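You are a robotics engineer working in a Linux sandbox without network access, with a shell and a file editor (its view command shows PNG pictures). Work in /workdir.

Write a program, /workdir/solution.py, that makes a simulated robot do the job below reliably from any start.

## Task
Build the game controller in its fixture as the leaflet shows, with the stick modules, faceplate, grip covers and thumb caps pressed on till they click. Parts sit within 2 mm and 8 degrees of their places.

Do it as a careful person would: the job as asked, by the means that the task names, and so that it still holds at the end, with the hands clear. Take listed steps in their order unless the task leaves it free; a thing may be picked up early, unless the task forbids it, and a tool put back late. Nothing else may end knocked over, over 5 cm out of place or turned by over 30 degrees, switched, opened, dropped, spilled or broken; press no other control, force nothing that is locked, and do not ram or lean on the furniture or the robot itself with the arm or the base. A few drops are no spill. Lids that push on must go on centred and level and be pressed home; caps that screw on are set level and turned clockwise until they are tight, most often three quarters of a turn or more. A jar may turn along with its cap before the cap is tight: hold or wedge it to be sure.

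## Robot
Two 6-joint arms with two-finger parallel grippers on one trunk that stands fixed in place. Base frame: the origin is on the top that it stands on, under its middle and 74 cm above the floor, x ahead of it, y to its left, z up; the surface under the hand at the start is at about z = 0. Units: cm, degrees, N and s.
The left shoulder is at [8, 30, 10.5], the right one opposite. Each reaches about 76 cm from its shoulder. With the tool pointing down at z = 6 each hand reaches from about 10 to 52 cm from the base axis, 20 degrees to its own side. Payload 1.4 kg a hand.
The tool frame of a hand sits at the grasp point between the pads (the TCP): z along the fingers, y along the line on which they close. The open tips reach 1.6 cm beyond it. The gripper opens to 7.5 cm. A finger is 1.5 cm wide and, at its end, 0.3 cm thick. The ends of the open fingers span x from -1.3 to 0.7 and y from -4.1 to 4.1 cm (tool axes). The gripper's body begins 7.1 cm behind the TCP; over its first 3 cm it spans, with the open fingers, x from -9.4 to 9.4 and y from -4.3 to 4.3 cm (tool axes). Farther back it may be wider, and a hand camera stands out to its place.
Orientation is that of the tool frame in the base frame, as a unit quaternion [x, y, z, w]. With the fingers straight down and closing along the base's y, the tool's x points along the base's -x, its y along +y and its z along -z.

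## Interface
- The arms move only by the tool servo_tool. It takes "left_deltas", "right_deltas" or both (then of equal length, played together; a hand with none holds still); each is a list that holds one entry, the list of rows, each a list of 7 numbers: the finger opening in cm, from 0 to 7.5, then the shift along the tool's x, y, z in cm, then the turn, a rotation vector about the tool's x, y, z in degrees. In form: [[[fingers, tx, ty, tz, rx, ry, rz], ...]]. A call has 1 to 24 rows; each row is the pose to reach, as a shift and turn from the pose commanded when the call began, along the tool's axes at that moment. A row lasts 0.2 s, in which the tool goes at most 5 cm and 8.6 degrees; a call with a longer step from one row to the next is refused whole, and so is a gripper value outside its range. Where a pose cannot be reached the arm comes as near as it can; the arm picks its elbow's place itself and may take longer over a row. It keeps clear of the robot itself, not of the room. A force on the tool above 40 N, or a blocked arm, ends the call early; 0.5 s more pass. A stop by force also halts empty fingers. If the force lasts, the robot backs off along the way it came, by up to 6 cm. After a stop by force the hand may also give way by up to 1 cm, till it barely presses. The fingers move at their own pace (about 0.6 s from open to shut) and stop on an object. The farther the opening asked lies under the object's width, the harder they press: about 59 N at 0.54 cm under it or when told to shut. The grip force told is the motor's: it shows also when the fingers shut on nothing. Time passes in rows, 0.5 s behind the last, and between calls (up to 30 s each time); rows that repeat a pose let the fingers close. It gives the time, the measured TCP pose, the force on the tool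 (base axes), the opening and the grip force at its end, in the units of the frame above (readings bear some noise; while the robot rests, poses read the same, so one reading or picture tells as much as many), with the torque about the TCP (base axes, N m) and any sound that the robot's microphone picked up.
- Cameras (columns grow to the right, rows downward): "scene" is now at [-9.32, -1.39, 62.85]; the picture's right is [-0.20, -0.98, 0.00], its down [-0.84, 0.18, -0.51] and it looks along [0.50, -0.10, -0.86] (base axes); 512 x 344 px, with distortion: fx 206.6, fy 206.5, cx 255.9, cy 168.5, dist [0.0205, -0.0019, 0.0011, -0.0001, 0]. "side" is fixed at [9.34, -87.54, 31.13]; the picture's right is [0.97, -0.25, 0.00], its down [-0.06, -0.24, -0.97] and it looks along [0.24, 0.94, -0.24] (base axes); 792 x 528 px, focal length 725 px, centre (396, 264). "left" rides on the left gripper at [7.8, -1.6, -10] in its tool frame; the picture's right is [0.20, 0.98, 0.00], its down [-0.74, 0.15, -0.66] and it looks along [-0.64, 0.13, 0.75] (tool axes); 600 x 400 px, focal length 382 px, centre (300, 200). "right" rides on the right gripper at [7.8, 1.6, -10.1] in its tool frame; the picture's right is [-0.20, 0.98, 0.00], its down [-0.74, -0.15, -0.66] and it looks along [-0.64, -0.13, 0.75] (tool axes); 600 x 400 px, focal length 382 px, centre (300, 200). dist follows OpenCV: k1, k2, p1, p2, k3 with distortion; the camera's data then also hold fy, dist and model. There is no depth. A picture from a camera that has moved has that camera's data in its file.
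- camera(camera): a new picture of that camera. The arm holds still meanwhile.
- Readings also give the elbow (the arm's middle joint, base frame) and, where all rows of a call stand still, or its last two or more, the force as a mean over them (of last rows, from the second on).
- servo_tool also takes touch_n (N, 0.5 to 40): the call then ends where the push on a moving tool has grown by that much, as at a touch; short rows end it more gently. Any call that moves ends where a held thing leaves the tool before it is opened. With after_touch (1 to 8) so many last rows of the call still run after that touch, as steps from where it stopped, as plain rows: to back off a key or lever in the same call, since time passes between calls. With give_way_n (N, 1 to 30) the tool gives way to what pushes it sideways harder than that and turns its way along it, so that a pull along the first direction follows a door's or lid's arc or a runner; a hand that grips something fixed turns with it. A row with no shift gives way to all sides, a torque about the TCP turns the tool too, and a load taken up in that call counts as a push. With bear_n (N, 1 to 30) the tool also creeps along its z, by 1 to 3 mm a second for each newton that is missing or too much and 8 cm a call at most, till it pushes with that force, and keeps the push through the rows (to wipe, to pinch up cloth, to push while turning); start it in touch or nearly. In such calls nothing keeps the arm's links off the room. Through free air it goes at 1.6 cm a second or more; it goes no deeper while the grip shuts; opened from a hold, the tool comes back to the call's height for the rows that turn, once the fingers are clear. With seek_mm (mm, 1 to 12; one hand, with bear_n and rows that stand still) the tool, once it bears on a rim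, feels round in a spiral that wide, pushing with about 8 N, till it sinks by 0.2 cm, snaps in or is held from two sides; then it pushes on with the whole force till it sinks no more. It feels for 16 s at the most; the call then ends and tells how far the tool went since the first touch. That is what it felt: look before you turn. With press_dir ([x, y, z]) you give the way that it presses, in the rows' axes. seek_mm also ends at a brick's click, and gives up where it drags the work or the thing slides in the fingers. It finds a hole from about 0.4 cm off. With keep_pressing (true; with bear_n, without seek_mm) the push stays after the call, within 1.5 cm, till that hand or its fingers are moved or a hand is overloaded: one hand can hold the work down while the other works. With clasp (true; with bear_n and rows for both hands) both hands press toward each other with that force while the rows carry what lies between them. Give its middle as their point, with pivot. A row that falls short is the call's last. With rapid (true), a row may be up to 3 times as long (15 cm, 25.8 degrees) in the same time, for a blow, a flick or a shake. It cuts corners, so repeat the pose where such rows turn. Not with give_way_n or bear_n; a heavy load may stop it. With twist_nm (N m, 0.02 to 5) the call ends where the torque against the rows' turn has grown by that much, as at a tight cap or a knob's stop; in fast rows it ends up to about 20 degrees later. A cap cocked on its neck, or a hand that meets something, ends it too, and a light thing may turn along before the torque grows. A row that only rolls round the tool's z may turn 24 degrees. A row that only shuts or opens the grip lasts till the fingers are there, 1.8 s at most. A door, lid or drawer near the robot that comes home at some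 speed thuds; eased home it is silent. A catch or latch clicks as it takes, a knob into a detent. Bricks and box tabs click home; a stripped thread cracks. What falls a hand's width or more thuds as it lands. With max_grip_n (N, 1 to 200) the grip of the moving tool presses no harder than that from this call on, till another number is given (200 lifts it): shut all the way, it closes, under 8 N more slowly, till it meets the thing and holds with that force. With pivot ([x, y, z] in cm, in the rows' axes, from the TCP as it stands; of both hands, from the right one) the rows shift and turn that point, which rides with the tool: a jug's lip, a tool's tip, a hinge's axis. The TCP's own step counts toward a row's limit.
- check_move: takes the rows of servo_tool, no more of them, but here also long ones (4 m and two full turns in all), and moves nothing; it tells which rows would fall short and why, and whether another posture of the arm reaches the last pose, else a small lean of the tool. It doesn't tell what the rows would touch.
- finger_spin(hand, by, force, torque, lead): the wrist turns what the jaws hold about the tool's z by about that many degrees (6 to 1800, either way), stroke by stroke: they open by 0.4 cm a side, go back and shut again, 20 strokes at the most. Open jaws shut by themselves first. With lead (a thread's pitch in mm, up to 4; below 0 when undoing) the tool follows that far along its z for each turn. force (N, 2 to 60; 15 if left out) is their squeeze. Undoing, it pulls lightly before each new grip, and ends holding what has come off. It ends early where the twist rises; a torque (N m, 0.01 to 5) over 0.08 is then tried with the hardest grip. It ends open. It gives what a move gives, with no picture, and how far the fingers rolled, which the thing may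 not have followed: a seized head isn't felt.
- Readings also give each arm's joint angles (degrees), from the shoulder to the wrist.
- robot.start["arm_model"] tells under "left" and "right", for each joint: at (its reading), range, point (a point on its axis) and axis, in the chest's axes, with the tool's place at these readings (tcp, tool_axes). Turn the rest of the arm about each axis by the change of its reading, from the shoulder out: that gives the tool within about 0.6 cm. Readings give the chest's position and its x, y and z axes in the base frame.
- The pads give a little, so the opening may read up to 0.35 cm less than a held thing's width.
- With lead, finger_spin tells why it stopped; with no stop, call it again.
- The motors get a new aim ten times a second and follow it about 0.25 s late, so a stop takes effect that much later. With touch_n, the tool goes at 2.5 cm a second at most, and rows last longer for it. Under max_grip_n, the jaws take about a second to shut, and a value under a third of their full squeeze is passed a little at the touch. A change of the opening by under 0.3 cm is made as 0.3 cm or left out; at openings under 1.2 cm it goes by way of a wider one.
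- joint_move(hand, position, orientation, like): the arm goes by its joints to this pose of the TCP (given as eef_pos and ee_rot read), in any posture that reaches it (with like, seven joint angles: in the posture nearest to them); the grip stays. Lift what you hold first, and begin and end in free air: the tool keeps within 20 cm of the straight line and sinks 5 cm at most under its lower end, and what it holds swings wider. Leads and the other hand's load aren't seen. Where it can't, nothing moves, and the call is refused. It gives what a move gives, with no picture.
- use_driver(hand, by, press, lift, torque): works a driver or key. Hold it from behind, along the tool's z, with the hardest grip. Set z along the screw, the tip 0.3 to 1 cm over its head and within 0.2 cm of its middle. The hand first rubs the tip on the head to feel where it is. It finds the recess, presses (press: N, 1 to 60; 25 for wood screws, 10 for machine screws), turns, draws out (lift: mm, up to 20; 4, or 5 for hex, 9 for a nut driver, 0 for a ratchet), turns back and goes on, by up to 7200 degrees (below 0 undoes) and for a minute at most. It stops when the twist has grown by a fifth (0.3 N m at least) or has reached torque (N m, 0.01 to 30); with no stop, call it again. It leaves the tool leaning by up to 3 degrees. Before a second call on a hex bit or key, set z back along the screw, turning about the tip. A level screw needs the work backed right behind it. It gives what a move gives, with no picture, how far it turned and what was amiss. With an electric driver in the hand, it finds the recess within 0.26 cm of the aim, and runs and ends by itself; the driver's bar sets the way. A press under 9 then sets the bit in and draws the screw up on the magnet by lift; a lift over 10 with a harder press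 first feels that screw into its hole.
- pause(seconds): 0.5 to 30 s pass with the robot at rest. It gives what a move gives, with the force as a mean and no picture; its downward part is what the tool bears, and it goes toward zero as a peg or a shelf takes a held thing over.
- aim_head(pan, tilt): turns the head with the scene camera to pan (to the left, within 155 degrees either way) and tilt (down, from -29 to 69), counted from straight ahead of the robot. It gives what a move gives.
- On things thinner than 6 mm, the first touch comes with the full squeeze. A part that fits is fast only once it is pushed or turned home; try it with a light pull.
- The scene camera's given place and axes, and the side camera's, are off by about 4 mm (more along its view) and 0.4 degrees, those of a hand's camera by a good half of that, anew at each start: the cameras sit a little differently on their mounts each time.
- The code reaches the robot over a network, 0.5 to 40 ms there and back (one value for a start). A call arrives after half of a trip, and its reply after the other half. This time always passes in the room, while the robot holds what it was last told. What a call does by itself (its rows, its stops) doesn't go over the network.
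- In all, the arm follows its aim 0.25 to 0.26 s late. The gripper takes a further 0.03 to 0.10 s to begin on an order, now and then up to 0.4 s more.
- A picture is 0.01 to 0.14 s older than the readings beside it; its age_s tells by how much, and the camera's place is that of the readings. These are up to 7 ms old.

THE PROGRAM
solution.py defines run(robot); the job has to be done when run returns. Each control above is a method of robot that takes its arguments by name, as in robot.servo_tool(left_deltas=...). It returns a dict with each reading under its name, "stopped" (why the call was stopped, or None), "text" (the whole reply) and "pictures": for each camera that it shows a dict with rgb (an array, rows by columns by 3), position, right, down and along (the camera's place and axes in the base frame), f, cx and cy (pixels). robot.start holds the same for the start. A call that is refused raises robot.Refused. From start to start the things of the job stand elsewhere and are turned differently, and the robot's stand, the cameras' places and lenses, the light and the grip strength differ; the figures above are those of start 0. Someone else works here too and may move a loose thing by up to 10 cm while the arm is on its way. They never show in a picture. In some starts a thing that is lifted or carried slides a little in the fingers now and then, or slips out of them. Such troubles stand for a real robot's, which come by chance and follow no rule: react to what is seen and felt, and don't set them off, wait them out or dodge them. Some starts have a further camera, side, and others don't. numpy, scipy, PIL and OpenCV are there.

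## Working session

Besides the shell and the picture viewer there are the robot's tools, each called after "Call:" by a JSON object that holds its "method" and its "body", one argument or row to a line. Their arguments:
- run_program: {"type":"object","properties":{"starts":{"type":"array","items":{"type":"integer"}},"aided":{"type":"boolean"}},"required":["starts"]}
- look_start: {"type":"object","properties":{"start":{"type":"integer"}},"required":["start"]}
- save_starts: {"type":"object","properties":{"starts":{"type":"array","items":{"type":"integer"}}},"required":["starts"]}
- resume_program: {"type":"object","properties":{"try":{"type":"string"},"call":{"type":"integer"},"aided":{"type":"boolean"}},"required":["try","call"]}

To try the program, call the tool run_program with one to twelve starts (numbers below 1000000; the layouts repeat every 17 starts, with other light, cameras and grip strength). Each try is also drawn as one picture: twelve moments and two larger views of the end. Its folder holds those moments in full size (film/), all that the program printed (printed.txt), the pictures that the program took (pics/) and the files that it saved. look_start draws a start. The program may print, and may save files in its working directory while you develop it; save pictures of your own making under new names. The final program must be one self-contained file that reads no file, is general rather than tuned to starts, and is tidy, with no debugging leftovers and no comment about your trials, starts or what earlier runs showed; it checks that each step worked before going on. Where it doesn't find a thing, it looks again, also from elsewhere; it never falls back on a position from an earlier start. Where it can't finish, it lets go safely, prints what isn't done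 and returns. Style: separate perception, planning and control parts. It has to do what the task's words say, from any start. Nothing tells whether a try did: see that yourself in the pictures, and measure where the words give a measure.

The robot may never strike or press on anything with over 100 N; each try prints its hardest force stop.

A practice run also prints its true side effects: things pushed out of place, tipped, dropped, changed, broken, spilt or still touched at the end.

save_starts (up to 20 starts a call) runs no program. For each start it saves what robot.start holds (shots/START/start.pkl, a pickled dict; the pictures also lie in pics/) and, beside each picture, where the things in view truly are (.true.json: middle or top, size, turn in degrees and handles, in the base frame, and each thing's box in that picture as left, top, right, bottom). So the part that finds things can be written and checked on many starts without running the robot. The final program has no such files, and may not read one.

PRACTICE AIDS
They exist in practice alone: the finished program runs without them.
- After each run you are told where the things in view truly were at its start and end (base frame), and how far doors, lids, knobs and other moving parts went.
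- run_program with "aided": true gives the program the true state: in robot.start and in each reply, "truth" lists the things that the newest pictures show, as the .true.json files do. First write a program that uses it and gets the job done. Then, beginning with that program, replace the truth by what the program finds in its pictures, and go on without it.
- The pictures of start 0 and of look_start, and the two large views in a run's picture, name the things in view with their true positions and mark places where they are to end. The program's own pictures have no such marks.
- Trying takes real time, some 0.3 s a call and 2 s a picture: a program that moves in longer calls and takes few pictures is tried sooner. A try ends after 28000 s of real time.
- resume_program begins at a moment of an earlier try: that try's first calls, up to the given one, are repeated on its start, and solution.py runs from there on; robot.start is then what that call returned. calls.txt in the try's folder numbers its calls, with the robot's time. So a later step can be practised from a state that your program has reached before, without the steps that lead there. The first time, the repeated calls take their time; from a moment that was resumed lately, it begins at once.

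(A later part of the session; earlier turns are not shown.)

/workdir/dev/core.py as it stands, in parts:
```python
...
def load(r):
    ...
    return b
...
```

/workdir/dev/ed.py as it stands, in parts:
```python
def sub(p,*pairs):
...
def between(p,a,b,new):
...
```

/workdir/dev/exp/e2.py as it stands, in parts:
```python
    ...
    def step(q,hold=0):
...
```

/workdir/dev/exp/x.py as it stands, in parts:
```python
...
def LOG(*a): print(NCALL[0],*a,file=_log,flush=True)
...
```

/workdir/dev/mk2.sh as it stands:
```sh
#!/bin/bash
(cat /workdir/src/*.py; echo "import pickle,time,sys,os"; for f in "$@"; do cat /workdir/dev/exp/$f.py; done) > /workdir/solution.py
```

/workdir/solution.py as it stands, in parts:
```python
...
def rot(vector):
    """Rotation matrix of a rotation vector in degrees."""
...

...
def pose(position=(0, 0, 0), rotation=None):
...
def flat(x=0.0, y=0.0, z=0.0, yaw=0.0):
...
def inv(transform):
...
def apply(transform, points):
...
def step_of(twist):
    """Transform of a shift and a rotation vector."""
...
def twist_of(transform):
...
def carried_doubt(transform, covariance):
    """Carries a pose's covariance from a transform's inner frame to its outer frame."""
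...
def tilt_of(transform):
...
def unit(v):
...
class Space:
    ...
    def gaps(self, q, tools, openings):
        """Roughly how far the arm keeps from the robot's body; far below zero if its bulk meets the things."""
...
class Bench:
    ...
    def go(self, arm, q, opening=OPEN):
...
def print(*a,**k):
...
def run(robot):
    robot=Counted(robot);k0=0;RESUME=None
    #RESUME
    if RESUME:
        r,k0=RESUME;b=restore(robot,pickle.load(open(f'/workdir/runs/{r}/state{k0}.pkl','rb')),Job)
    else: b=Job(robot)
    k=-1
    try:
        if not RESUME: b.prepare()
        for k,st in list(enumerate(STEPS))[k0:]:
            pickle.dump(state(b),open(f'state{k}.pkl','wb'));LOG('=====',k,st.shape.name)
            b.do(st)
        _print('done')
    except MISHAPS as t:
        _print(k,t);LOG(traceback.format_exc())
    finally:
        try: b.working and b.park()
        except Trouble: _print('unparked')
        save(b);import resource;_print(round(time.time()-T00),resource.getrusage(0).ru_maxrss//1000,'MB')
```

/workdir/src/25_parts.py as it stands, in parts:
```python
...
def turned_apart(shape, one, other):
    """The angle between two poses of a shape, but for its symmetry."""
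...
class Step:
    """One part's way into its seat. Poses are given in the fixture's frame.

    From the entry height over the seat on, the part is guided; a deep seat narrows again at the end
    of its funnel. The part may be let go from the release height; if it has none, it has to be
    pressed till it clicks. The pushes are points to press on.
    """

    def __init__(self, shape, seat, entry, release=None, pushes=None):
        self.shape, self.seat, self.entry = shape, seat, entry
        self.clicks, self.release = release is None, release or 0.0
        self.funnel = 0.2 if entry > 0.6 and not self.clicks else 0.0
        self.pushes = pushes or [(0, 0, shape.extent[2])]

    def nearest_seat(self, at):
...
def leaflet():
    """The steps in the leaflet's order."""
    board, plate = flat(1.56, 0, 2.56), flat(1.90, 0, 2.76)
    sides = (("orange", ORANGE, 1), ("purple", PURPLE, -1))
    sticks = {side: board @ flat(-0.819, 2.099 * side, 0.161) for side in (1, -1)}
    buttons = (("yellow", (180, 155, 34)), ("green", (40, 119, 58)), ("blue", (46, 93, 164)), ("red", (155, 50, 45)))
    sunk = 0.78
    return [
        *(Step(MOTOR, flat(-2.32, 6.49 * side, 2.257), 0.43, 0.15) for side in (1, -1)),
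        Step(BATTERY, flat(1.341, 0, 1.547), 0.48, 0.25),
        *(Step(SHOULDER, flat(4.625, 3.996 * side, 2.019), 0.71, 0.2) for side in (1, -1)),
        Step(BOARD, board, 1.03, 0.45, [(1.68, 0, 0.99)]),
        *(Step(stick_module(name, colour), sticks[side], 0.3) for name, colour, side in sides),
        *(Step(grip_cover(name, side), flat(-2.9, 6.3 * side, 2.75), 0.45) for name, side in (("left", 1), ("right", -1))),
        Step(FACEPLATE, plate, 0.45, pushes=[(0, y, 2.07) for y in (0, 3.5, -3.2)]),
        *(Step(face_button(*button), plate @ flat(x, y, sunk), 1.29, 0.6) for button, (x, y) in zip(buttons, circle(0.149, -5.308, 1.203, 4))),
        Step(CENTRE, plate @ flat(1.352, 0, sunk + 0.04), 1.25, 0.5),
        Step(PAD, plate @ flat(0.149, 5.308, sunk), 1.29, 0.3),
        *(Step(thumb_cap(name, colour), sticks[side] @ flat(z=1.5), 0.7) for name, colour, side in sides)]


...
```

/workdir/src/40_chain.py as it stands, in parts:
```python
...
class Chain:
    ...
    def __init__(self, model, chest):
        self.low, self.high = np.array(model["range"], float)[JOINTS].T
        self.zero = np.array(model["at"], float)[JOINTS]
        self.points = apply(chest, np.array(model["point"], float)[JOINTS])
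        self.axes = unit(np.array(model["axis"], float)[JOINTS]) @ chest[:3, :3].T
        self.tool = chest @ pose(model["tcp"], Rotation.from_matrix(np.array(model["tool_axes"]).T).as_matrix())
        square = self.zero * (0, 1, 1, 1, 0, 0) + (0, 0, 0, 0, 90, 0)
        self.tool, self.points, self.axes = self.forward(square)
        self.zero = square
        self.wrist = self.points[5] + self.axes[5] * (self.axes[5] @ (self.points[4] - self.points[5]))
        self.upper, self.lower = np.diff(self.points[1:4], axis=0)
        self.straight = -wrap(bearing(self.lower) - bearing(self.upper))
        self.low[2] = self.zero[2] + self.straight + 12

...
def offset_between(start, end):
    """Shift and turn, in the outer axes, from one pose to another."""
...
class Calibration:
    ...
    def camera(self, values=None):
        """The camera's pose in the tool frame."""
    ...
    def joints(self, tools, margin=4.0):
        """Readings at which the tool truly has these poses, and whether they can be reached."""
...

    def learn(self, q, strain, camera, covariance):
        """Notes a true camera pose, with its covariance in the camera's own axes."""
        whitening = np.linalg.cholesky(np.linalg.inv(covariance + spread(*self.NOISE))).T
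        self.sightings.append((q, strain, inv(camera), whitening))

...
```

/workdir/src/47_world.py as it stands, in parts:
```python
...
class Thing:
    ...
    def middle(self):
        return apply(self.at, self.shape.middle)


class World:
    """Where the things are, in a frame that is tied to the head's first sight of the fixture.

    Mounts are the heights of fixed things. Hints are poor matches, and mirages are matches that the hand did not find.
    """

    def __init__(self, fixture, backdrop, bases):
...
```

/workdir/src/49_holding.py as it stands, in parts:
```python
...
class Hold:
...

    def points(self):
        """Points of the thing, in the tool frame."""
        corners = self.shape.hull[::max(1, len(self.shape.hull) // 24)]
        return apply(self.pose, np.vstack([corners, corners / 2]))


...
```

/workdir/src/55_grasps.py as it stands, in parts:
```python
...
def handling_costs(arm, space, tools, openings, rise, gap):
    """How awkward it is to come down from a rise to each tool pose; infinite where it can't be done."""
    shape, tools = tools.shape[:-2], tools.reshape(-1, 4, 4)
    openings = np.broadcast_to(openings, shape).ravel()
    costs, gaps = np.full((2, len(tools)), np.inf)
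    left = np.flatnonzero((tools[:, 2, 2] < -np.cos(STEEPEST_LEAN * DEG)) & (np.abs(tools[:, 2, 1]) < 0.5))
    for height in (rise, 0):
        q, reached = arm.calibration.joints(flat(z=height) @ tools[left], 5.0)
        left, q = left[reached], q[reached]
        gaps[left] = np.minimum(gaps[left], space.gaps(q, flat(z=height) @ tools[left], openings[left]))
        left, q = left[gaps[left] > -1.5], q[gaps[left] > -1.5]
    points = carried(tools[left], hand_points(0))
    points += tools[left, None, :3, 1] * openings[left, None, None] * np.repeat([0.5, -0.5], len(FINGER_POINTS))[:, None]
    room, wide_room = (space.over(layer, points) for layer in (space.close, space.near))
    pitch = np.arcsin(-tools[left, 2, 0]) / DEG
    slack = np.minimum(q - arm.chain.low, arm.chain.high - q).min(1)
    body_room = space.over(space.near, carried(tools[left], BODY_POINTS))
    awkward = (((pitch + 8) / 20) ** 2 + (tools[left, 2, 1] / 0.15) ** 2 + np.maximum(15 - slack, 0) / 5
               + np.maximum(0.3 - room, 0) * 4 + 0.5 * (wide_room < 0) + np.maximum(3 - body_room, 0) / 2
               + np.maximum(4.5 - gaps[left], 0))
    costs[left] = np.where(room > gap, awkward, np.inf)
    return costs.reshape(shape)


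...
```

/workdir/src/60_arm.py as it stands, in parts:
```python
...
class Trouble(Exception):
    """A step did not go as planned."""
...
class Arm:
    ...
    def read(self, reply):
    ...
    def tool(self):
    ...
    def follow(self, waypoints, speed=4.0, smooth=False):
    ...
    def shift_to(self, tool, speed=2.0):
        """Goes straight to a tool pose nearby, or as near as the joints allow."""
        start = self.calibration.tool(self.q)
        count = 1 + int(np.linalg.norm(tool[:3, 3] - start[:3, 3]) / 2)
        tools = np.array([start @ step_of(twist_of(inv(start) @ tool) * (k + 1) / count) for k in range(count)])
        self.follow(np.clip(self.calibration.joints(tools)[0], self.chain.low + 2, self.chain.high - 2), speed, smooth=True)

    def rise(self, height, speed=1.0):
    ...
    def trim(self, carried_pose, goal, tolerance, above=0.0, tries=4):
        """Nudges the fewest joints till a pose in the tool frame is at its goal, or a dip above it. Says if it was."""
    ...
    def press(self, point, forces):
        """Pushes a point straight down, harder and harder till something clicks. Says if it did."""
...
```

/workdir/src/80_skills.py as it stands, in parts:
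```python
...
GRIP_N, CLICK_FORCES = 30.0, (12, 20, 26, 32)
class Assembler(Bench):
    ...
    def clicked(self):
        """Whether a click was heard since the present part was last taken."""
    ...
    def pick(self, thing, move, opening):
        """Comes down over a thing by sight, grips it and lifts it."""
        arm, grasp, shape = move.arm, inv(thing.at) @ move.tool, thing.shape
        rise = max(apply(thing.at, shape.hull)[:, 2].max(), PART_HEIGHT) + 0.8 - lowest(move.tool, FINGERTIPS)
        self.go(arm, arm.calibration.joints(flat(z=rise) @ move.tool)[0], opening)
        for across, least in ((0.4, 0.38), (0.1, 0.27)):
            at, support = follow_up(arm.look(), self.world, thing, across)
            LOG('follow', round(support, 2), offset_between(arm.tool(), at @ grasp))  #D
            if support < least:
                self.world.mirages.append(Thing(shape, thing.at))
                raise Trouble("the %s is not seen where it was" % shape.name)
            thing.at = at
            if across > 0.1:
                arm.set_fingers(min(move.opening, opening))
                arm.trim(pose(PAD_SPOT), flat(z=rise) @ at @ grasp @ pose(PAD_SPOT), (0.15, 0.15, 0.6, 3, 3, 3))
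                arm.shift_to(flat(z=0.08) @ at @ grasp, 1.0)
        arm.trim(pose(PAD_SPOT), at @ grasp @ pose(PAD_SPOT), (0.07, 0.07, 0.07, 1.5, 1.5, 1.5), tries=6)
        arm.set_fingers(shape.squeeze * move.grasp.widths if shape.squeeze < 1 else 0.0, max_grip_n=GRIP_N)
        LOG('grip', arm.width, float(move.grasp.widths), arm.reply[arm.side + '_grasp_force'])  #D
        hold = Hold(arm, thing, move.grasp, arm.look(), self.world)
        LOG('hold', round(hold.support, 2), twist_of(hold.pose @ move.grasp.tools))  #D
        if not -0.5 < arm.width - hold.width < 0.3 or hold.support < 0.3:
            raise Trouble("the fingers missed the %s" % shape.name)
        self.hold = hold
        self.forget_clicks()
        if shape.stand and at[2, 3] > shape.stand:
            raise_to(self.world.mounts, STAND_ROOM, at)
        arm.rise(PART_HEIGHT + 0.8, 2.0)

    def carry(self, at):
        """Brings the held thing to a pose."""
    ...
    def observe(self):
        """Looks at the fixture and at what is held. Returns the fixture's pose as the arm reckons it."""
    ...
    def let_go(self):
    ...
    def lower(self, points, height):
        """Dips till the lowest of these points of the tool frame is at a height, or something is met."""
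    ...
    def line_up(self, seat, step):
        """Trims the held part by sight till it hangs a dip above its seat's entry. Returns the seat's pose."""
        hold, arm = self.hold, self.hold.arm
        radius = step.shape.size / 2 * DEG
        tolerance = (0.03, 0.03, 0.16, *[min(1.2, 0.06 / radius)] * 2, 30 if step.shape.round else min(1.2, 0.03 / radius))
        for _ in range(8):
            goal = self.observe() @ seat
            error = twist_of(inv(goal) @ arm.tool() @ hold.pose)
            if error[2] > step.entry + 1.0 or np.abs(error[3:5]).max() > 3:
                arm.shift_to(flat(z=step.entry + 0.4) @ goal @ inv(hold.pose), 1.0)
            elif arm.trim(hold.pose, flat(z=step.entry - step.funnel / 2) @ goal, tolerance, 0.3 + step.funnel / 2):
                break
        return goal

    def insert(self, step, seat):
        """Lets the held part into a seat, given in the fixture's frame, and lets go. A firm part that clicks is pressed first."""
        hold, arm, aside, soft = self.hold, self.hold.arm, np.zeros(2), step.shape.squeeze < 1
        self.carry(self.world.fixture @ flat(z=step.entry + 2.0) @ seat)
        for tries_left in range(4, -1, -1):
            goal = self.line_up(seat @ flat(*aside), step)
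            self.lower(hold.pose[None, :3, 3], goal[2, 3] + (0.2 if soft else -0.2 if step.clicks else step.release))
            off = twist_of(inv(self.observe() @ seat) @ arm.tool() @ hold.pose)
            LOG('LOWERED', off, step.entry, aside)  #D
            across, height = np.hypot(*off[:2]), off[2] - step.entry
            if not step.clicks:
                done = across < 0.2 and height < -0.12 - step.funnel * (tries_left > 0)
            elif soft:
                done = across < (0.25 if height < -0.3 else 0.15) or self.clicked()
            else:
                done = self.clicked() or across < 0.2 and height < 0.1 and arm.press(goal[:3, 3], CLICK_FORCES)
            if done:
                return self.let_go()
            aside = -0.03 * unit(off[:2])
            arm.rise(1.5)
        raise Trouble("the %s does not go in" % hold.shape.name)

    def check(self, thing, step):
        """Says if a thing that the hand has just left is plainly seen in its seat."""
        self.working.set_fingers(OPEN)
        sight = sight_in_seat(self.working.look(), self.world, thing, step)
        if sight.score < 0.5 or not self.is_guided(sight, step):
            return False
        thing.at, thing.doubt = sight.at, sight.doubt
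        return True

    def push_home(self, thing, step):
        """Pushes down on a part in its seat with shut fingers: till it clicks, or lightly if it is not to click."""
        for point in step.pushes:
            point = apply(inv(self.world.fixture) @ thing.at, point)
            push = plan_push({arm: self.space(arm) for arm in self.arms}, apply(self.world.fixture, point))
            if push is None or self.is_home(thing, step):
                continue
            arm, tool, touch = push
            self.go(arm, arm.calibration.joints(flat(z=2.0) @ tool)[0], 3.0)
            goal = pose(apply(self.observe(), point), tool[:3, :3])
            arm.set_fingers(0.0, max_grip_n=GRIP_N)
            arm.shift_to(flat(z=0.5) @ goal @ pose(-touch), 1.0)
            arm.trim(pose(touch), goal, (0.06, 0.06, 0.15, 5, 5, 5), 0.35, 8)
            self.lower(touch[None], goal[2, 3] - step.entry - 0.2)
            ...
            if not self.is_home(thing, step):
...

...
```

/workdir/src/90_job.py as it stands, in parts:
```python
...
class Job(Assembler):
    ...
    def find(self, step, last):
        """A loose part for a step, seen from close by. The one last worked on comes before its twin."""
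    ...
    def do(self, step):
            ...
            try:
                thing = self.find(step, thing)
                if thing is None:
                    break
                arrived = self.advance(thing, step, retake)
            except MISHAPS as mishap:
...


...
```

```bash
cd /workdir/dev; cat ed.py; grep -n "def carried_doubt" -A8 ../src/*.py; grep -n "def tilt_of" -A4 ../src/*.py; grep -n "def shoulder_mesh" -A8 ../src/20_models.py; grep -n "def centre_mesh" -A6 ../src/20_models.py; grep -n "def button_mesh" -A6 ../src/20_models.py;  grep -n "def battery_mesh" -A6 ../src/20_models.py
```

```text
def sub(p,*pairs):
    p='/workdir/src/'+p;t=open(p).read()
    for a,b in zip(pairs[::2],pairs[1::2]):
        assert a in t,(p,a)
        t=t.replace(a,b)
    open(p,'w').write(t)
def between(p,a,b,new):
    p='/workdir/src/'+p;t=open(p).read();i=t.index(a);j=t.index(b,i+1) if b else len(t)
    open(p,'w').write(t[:i]+new+t[j:])
../src/10_geometry.py:80:def carried_doubt(transform, covariance):
../src/10_geometry.py-81-    """Carries a pose's covariance from a transform's inner frame to its outer frame."""
../src/10_geometry.py-82-    return adjoint(transform) @ covariance @ adjoint(transform).T
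../src/10_geometry.py-83-
../src/10_geometry.py-84-
../src/10_geometry.py-85-def yaw_of(transform):
../src/10_geometry.py-86-    m = transform
../src/10_geometry.py-87-    return np.arctan2(m[1, 0] - m[0, 1], m[0, 0] + m[1, 1]) / DEG
../src/10_geometry.py-88-
../src/10_geometry.py:90:def tilt_of(transform):
../src/10_geometry.py-91-    return np.arccos(np.clip(transform[2, 2], -1, 1)) / DEG
../src/10_geometry.py-92-
../src/10_geometry.py-93-
../src/10_geometry.py-94-def wrap(angle, period=360.0):
79:def shoulder_mesh():
80-    grey, neck, top = (115, 124, 121), 0.138, 1.577
81-    return join(pebble(neck, 0.885, *both(1.211), 0, 1.580, 0.216, grey),
82-                prism(rect(*both(neck), *both(0.809)), 0, top, grey),
83-                prism(rect(-0.441, -neck, *both(0.988)), 0, top, grey))
84-
85-
86-def board_mesh():
87-    top, pad, back, half = 0.161, (140, 145, 133), 2.166, 7.182
140:def centre_mesh():
141-    return prism(rect(*both(0.421), *both(0.868)), 0, 1.560, (70, 80, 80))
142-
143-
144-def cap_mesh(colour):
145-    stem, under = 0.445, 1.099
146-    head = [(0.671, under), (0.840, 1.283), (0.855, 1.326), (0.885, 1.692)]
129:def button_mesh(colour):
130-    radius = 0.535
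131-    return lathe([(radius, 0), (radius, 1.493), (0.490, 1.653)], colour, count=24)
132-
133-
134-def pad_mesh():
135-    black, arm, stem, under = (28, 29, 27), rect(*both(1.268), *both(0.425)), 0.433, 1.479
65:def battery_mesh():
66-    return pebble(*both(1.498), *both(2.299), 0, 0.950, 0.150, (60, 100, 171))
67-
68-
69-def motor_mesh():
70-    def axle(radius, first, last, height, colour):
71-        return lathe([(radius, first), (radius, last)], colour, count=16).moved(pose((0, 0, height), rot((0, -90, 0))))
```

```bash
cd /workdir/dev; cat > /tmp/e.py <<'E'
from ed import *
sub('40_chain.py','self.straight + 12','self.straight + 17')
sub('40_chain.py','''    def learn(self, q, strain''','''    def nearest_joints(self, tool):
        """Readings for a pose, or for one as near to it, in height above all, as the joints allow."""
        q, reached = self.joints(tool, 2.0)
        if reached:
            return q
        bounds = self.chain.low + 2, self.chain.high - 2
        weights = (1, 1, 3, 0.1, 0.1, 0.1)
        return least_squares(lambda q: offset_between(self.tool(q), tool) * weights, np.clip(q, *bounds), bounds=bounds, max_nfev=20).x

    def learn(self, q, strain''')
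sub('60_arm.py','''        tools = np.array([start @ step_of(twist_of(inv(start) @ tool) * (k + 1) / count) for k in range(count)])
        self.follow(np.clip(self.calibration.joints(tools)[0], self.chain.low + 2, self.chain.high - 2), speed, smooth=True)
''','''        tools = [start @ step_of(twist_of(inv(start) @ tool) * (k + 1) / count) for k in range(count)]
        self.follow([self.calibration.nearest_joints(tool) for tool in tools], speed, smooth=True)
''')
sub('55_grasps.py','''    slack = np.minimum(q - arm.chain.low, arm.chain.high - q).min(1)
''','''    slack, bend = np.minimum(q - arm.chain.low, arm.chain.high - q).min(1), q[:, 2] - arm.chain.low[2]
''','''               + np.maximum(4.5 - gaps[left], 0))''','''               + np.maximum(4.5 - gaps[left], 0) + np.maximum(20 - bend, 0) / 4)''')
sub('80_skills.py','''arm.calibration.joints(flat(z=rise) @ move.tool)[0], opening)''','''arm.calibration.nearest_joints(flat(z=rise) @ move.tool), opening)''',
'''arm.calibration.joints(flat(z=2.0) @ tool)[0], 3.0)''','''arm.calibration.nearest_joints(flat(z=2.0) @ tool), 3.0)''',
'''            elif arm.trim(hold.pose, flat(z=step.entry - step.funnel / 2) @ goal, tolerance, 0.3 + step.funnel / 2):''',
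'''            elif arm.trim(hold.pose, flat(z=step.entry) @ goal, tolerance, 0.3):''')
between('80_skills.py','    def insert(','    def check(','''    def insert(self, step, seat):
        """Lets the held part into a seat, given in the fixture's frame, and lets go. A firm part that clicks is pressed first.

        Where the part comes down on the seat's rim, that shows by how much its height in the fingers was misjudged.
        """
        hold, arm, soft = self.hold, self.hold.arm, step.shape.squeeze < 1
        self.carry(self.world.fixture @ flat(z=step.entry + 2.0) @ seat)
        for _ in range(5):
            goal = self.line_up(seat, step)
            self.lower(hold.pose[None, :3, 3], goal[2, 3] + (0.2 if soft else -0.2 if step.clicks else step.release - 0.06))
            off = twist_of(inv(self.observe() @ seat) @ arm.tool() @ hold.pose)
            LOG('LOWERED', off, step.entry)  #D
            across, depth = np.hypot(*off[:2]), step.entry - off[2]
            if not step.clicks:
                done = across < 0.2 and depth > np.clip(step.entry - step.release - 0.12, 0.11, 0.36)
            elif soft:
                done = self.clicked() or across < (0.25 if depth > 0.3 else 0.15)
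            else:
                done = self.clicked() or across < 0.2 and depth > -0.1 and arm.press(goal[:3, 3], CLICK_FORCES)
            if done:
                return self.let_go()
            if step.clicks and not soft and depth > step.entry + 0.15:
                break
            if abs(depth) < 0.36 and not soft:
                hold.misjudged(0.75 * depth)
            arm.rise(1.5)
        raise Trouble("the %s does not go in" % hold.shape.name)

''')
sub('49_holding.py','''    def points(self):''','''    def misjudged(self, height):
        """Notes that the thing is higher than was thought. It is taken to lie on the same line of sight, whose length a picture tells poorly."""
        sight = unit(self.arm.calibration.camera()[:3, 3] - apply(self.pose, self.shape.middle))
        shift = pose(sight * height / max(self.arm.tool()[2, :3] @ sight, 0.7))
        self.pose, self.first_pose = shift @ self.pose, shift @ self.first_pose

    def points(self):''')
sub('25_parts.py','''    From the entry height over the seat on, the part is guided; a deep seat narrows again at the end
    of its funnel. The part may be let go from the release height; if it has none, it has to be
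    pressed till it clicks. The pushes are points to press on.
''','''    From the entry height over the seat on, the part is guided. It may be let go from the release
    height; if it has none, it has to be pressed till it clicks. The pushes are points to press on.
''','''        self.funnel = 0.2 if entry > 0.6 and not self.clicks else 0.0
''','','0.43, 0.15) for side','0.43, 0.1) for side')
sub('47_world.py','''        return apply(self.at, self.shape.middle)
''','''        return apply(self.at, self.shape.middle)

    def keep_way_up(self, before):
        """For a plain part that has tipped over, takes that of its two like poses which is nearer to the one it had."""
        flip = pose(self.shape.middle, rot((180, 0, 0))) @ pose(-self.shape.middle)
        gain = turned_apart(self.shape, self.at, before) - turned_apart(self.shape, self.at @ flip, before)
        if self.shape.plain and tilt_of(self.at) > 50 and gain > 45:
            self.at, self.doubt = self.at @ flip, carried_doubt(flip, self.doubt)
''')
sub('90_job.py','''                thing = self.find(step, thing)
                if thing is None:
                    break
''','''                before = thing and thing.at
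                thing = self.find(step, thing)
                if thing is None:
                    break
                if before is not None:
                    thing.keep_way_up(before)
''')
E
PYTHONPATH=. python3 /tmp/e.py; ./mk2.sh x e14; python3 -c "import ast;ast.parse(open('/workdir/solution.py').read())"; cat rs.py; sed -n 160,183p ../runs/033_start85/log.txt | cut -c1-200; python3 - <<'E'
import pickle,sys
sys.path.insert(0,'/workdir')
E
grep -n "call" exp/x.py | head -20
```

```text
from core import *
exec(open('/workdir/dev/exp/x.py').read().split('def state(b)')[1].join(['def state(b)','']));NCALL=[0]
def at_state(r,k):
    class R: pass
    return restore(R,pickle.load(open(f'/workdir/runs/{r}/state{k}.pkl','rb')),Job)
406 track 0.66
406 trim [ 0.6  0.5 -0.1  0.3 -0.3  0.4]
409 track 0.6
409 LOWERED [-0.04  0.06  0.29 -0.78  0.74 -0.31] 0.71 [0.   0.03]
413 CHECK 0.74 0.97 [-0.06  0.02 -0.02 -0.09  4.88  0.35] [0.74 0.68]
413 ===== 4 shoulder button
421 inspect 0.22 [ 0.28 -2.33  0.39] 0.0
431 SEARCHED 13 [array([49.94, 30.64,  0.78])] []
437 inspect 0.81 [ 0.11  0.18 -0.09] 90.0
438 MOVE left 23.6 [50.05 30.82  0.69] pitch 20 w 2.42 4.6 gap 18.3 0 [19.62  4.03]
441 follow 0.54 [ 0.23 -0.14 -2.5   0.03 -0.17 -0.2 ]
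442 trim [ 1.1 -0.6 -0.1 -0.  -0.  -0. ]
443 trim [ 0.2 -0.4 -0.1  0.1  0.1 -0.1]
445 follow 0.51 [ 0.07 -0.11 -0.21 -0.09  0.18 -0.05]
445 trim [ 1.  -1.6 -3.  -0.1  0.1 -0. ]
446 trim [-0.4 -0.5 -1.3  0.2  0.3 -0.1]
447 trim [ 0.  -1.4 -0.   0.2  0.2 -0. ]
448 trim [-0.  -0.4 -0.7  0.4  0.2 -0.1]
449 grip 2.3 2.42 26.9
450 hold 0.5 [-0.07 -0.01  0.09 -0.01  0.49  0.1 ]
455 track 0.91
471 inspect 0.82 [ 0.42  0.68 -0.34] 0.1
472 MOVE right 1.2 [19.85  4.67  0.8 ] pitch -10 w 1.33 3.5 gap 5.2 0 
475 follow 0.65 [-0.09 -0.04 -2.5  -0.23  0.2   0.25]
6:def packed(v): return dict(pic=dict(rgb=v.rgb,f=v.f,cx=v.centre[0]+.5,cy=v.centre[1]+.5),q=v.q,strain=v.strain,width=v.opening,side=v.side,call=v.call)
14:    v=_look(arm);v.opening=arm.width;v.side=arm.side;v.call=NCALL[0];SHOTS.append(packed(v));return v
19:    SENDS.append(dict(call=NCALL[0],side=arm.side,kind=sys._getframe(1).f_code.co_name,q0=q0,a0=a0,aims=np.array(aims)[-4:],n=len(aims),q1=arm.q.copy(),brk=arm.breakaway.copy(),wt=arm.calibration.weight_torques(arm.q),
23:def _rec(h,view,world,kind,**k): HOLDS.append(dict(kind=kind,call=view.call,shape=h.shape.name,usual=h.pose.copy(),width=h.width,camera=view.camera,mount=view.mount,loose=[(t.shape.name,t.at) for t in world.loose if t is not h.thing],seated=[(t.shape.name,t.at) for t in world.seated],**k))
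44:    return dict(call=NCALL[0],cal=cals(b),arms=[{k:v for k,v in a.__dict__.items() if k not in('robot','chain','calibration','reply')} for a in b.arms],working=b.working and b.working.side,fixture=w.fixture,backdrop=w.backdrop,trays=w.trays,mounts=w.mounts.astype(np.float16),loose=th(w.loose),seated=th(w.seated),C=[packed(b.views[0])],start={k:v for k,v in b.robot.start.items()})
53:    s=D['C'][0];v=HandView(s['pic'],next(a for a in b.arms if a.side==s['side']).calibration,s['q'],s['strain'],s['width']);v.opening=s['width'];v.side=s['side'];v.call=0;b.views=[v];NCALL[0]=D['call']
```

```bash
cd /workdir/dev; cat > _a.py <<'E'
from rs import *
for r,k in (('033_start85',4),('033_start61',3),('033_start85',16)):
    print(r,k,pickle.load(open(f'/workdir/runs/{r}/state{k}.pkl','rb'))['call'])
E
python3 _a.py; sed -i "s/    #RESUME/    RESUME=('033_start61',3)/" ../solution.py; sed -i "s/for k,st in list(enumerate(STEPS))\[k0:\]:/for k,st in list(enumerate(STEPS))[k0:k0+2]:/" ../solution.py
```

```text
033_start85 4 413
033_start61 3 325
033_start85 16 1367
```

Call:
{"method": "resume_program", "body": {
  "try": "033_start61",
  "call": 325
}}

```text
start 61: the program ran to its end; ended at 592 s after 159 calls; force stops 0; side effects: none; picture: runs/034_start61/film.png
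truly, at the start (base frame, cm): battery pack middle [34.7, 36.6, 0.5], turned 139.0 degrees; main circuit board middle [41.6, 17.2, 1.8], turned -90.0 degrees; rumble motor middle [20.1, 2.4, 0.7], turned 145.0 degrees; shoulder button middle [30.8, 30.8, 0.8], turned -97.0 degrees; rumble motor middle [48.2, 14.6, 0.7], turned -127.0 degrees; shoulder button middle [43.9, 3.6, 0.8], turned 102.0 degrees; yellow face button middle [41.5, -4.3, 0.9], turned 123.0 degrees; red face button middle [42.1, -1.2, 0.9], turned -179.0 degrees; blue face button middle [38.6, -16.8, 0.9], turned 141.0 degrees; green face button middle [15.5, -20.5, 0.9], turned 103.0 degrees; centre button middle [40.8, -9.7, 0.8], turned -72.0 degrees; white faceplate middle [40.9, -29.2, 1.5], turned -90.0 degrees; orange stick module middle [19.0, 25.3, 1.1], turned -33.0 degrees; orange thumb cap middle [22.6, -14.9, 0.9], turned -70.0 degrees; left grip cover middle [47.7, 9.1, 1.0], turned -162.0 degrees; purple stick module middle [43.0, -15.4, 1.1], turned -15.0 degrees
truly, at the end (base frame, cm): battery pack middle [32.6, -6.0, 2.0], turned 90.0 degrees; main circuit board middle [41.6, 17.2, 1.8], turned -90.0 degrees; rumble motor middle [28.7, 0.5, 2.9], turned -90.0 degrees; shoulder button middle [36.2, -10.0, 2.8], turned -90.0 degrees; rumble motor middle [28.6, -12.5, 2.9], turned -90.0 degrees; shoulder button middle [36.2, -2.0, 2.8], turned -90.0 degrees; yellow face button middle [41.5, -4.3, 0.9], turned 123.0 degrees; red face button middle [42.1, -1.2, 0.9], turned -179.0 degrees; blue face button middle [38.6, -16.8, 0.9], turned 141.0 degrees; green face button middle [15.5, -20.5, 0.9], turned 103.0 degrees; direction pad middle [24.6, -40.2, 1.0], turned 140.0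 degrees; centre button middle [40.8, -9.7, 0.8], turned -72.0 degrees; white faceplate middle [40.9, -29.2, 1.5], turned -90.0 degrees; orange stick module middle [19.0, 25.3, 1.1], turned -33.0 degrees; orange thumb cap middle [22.6, -14.9, 0.9], turned -70.0 degrees; left grip cover middle [47.7, 9.1, 1.0], turned -162.0 degrees
done
190 221 MB
```

```bash
cd /workdir; grep -v "trim\|track" runs/034_start61/log.txt | cut -c1-170; sed -i "s/RESUME=('033_start61',3)/RESUME=('033_start85',16)/; s/\[k0:k0+2\]/[k0:k0+1]/" solution.py
```

```text
325 ===== 3 shoulder button
331 inspect 0.83 [ 0.11 -0.03  0.  ] 0.1
332 MOVE left 6.8 [44.88  2.93  0.79] pitch 10 w 1.33 3.5 gap 18.0 0 [19.88  0.47]
336 follow 0.58 [-0.04 -0.13 -2.7  -0.14  0.21 -0.36]
339 follow 0.44 [-0.05 -0.06 -0.45  0.29  0.18  0.21]
341 grip 1.25 1.33 26.7
342 hold 0.42 [-0.01  0.01 -0.04 -0.02  0.7   0.12]
364 inspect 0.8 [-0.05  0.11 -0.01] 0.0
365 MOVE right 1.5 [19.57  0.41  0.8 ] pitch 0 w 1.33 3.5 gap 10.6 0 
368 follow 0.68 [ 0.15  0.11 -2.19  0.45 -0.16 -0.04]
371 follow 0.61 [ 0.05 -0.03 -0.1   0.34 -0.1   0.14]
374 grip 1.25 1.33 26.6
375 hold 0.65 [-0.04 -0.02 -0.01 -0.33  0.01  0.25]
400 LOWERED [-0.02 -0.04  0.57 -0.76  0.63  0.31] 0.71
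423 LOWERED [-0.05 -0.   -0.   -1.01  0.97 -0.14] 0.71
427 CHECK 0.65 0.95 [-0.05  0.02  0.03 -0.05  4.56  0.5 ] [0.65 0.61]
427 ===== 4 shoulder button
435 inspect 0.78 [-0.04 -0.03  0.02] 0.1
436 MOVE left 6.5 [31.79 30.    0.8 ] pitch 20 w 1.33 3.5 gap 12.1 0 
439 follow 0.66 [ 0.06 -0.13 -2.27  0.03 -0.56  0.06]
443 follow 0.65 [ 0.1  -0.03  0.1  -0.16 -0.13 -0.2 ]
450 grip 1.25 1.33 30.0
451 hold 0.57 [-0.02  0.   -0.28 -0.09  0.26  0.3 ]
478 LOWERED [-0.01 -0.01  0.02  1.16  0.64  0.32] 0.71
482 CHECK 0.77 0.65 [-0.02 -0.01 -0.01  0.38  4.58 -0.46] [0.77 0.71]
```

Call:
{"method": "resume_program", "body": {
  "try": "033_start85",
  "call": 1367
}}

```text
start 85: the program ran to its end; ended at 1574 s after 79 calls; force stops 0; side effects: none; picture: runs/035_start85/film.png
truly, at the start (base frame, cm): battery pack middle [43.4, -12.3, 0.5], turned -24.0 degrees; main circuit board middle [41.6, 17.2, 1.8], turned -90.0 degrees; rumble motor middle [19.7, 21.7, 0.7], turned 141.0 degrees; shoulder button middle [41.1, 28.2, 1.1], turned -147.0 degrees; rumble motor middle [26.4, 32.1, 0.7], turned 128.0 degrees; shoulder button middle [50.0, 6.1, 0.8], turned 97.0 degrees; yellow face button middle [42.1, -2.3, 0.9], turned -110.0 degrees; red face button middle [20.4, -33.1, 0.9], turned -147.0 degrees; green face button middle [30.3, -28.2, 1.3], turned 12.0 degrees; direction pad middle [43.0, -6.2, 1.0], turned 174.0 degrees; centre button middle [45.0, -17.5, 0.8], turned 21.0 degrees; white faceplate middle [40.9, -29.2, 1.5], turned -90.0 degrees; orange stick module middle [46.7, -0.8, 1.1], turned -163.0 degrees; orange thumb cap middle [18.0, -6.2, 0.9], turned 178.0 degrees; left grip cover middle [33.8, 20.7, 1.4], turned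 116.0 degrees; purple stick module middle [18.3, -13.3, 1.1], turned 64.0 degrees
truly, at the end (base frame, cm): battery pack middle [32.7, -5.9, 2.0], turned -90.0 degrees; main circuit board middle [33.0, -5.9, 3.0], turned -90.0 degrees; rumble motor middle [28.7, 0.6, 2.9], turned -90.0 degrees; shoulder button middle [36.2, -9.9, 2.8], turned 90.0 degrees; rumble motor middle [28.8, -12.5, 2.9], turned -90.0 degrees; shoulder button middle [36.2, -1.9, 2.8], turned -90.0 degrees; yellow face button middle [34.7, -11.2, 4.4], turned -123.0 degrees; red face button middle [33.5, -12.4, 4.4], turned -3.0 degrees; green face button middle [33.5, -10.0, 4.4], turned 6.0 degrees; direction pad middle [33.4, -0.6, 4.5], turned 180.0 degrees; white faceplate middle [33.3, -6.0, 3.8], turned -90.0 degrees; orange stick module middle [32.1, -3.9, 3.8], turned -90.0 degrees; orange thumb cap middle [18.0, -6.2, 0.9], turned 178.0 degrees; left grip cover middle [28.4, 0.2, 3.7], turned -90.0 degrees; purple stick module middle [32.1, -8.1, 3.8], turned -91.0 degrees; purple thumb cap middle [48.9, -12.1, 0.9], turned -165.0 degrees
done
533 166 MB
```

```bash
cd /workdir; grep -v "trim\|track" runs/035_start85/log.txt | cut -c1-170; sed -i "s/RESUME=('033_start85',16)/RESUME=('033_start85',4)/" solution.py
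```

```text
1367 ===== 16 direction pad
1373 inspect 0.75 [ 0.11 -0.01  0.01] 0.1
1374 MOVE right 0.4 [42.94 -6.37  1.3 ] pitch 0 w 2.54 4.7 gap 16.8 0 
1377 follow 0.79 [-0.02  0.13 -1.81  0.09  0.25  0.12]
1380 follow 0.77 [ 0.15  0.18 -0.14  0.23 -0.07  0.06]
1385 grip 2.48 2.54 27.4
1386 hold 0.76 [-0.04 -0.02  0.02  0.28 -0.29  0.03]
1411 LOWERED [-0.   -0.05  1.01  0.64  0.87 -0.13] 1.29
1440 LOWERED [-0.06  0.06  0.15  1.61  1.5   0.21] 1.29
1444 CHECK 0.74 0.79 [ 0.01 -0.   -0.03  0.17  0.13 -0.59] [0.74 0.45 0.31]
```

Call:
{"method": "resume_program", "body": {
  "try": "033_start85",
  "call": 413
}}

```text
start 85: the program ran to its end; ended at 655 s after 102 calls; force stops 0; side effects: none; picture: runs/036_start85/film.png
truly, at the start (base frame, cm): battery pack middle [43.4, -12.3, 0.5], turned -24.0 degrees; main circuit board middle [41.6, 17.2, 1.8], turned -90.0 degrees; rumble motor middle [19.7, 21.7, 0.7], turned 141.0 degrees; shoulder button middle [41.1, 28.2, 1.1], turned -147.0 degrees; rumble motor middle [26.4, 32.1, 0.7], turned 128.0 degrees; shoulder button middle [50.0, 6.1, 0.8], turned 97.0 degrees; yellow face button middle [42.1, -2.3, 0.9], turned -110.0 degrees; red face button middle [20.4, -33.1, 0.9], turned -147.0 degrees; green face button middle [30.3, -28.2, 1.3], turned 12.0 degrees; direction pad middle [43.0, -6.2, 1.0], turned 174.0 degrees; centre button middle [45.0, -17.5, 0.8], turned 21.0 degrees; white faceplate middle [40.9, -29.2, 1.5], turned -90.0 degrees; orange stick module middle [46.7, -0.8, 1.1], turned -163.0 degrees; orange thumb cap middle [18.0, -6.2, 0.9], turned 178.0 degrees; left grip cover middle [33.8, 20.7, 1.4], turned 116.0 degrees; purple stick module middle [18.3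, -13.3, 1.1], turned 64.0 degrees
truly, at the end (base frame, cm): battery pack middle [32.6, -6.0, 2.0], turned -90.0 degrees; main circuit board middle [41.9, 17.1, 1.8], turned -90.0 degrees; rumble motor middle [28.7, 0.5, 2.9], turned -90.0 degrees; shoulder button middle [36.2, -10.1, 2.8], turned -90.0 degrees; rumble motor middle [28.7, -12.5, 2.9], turned -90.0 degrees; shoulder button middle [36.2, -2.1, 2.8], turned -90.0 degrees; yellow face button middle [42.1, -2.3, 0.9], turned -110.0 degrees; red face button middle [20.4, -33.1, 0.9], turned -147.0 degrees; green face button middle [30.3, -28.2, 1.3], turned 12.0 degrees; direction pad middle [43.0, -6.2, 1.0], turned 174.0 degrees; centre button middle [45.0, -17.5, 0.8], turned 21.0 degrees; white faceplate middle [40.9, -29.2, 1.5], turned -90.0 degrees; orange stick module middle [46.7, -0.8, 1.1], turned -163.0 degrees; orange thumb cap middle [18.0, -6.2, 0.9], turned 178.0 degrees; left grip cover middle [34.0, 20.5, 1.4], turned 117.0 degrees; purple stick module middle [18.3, -13.3, 1.1], turned 64.0 degrees
done
210 269 MB
```

```bash
cd /workdir/dev; ./mk2.sh x e14; df -h /workdir | tail -1
```

```text
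/dev/vda        252G   18G   64G  22% /
```

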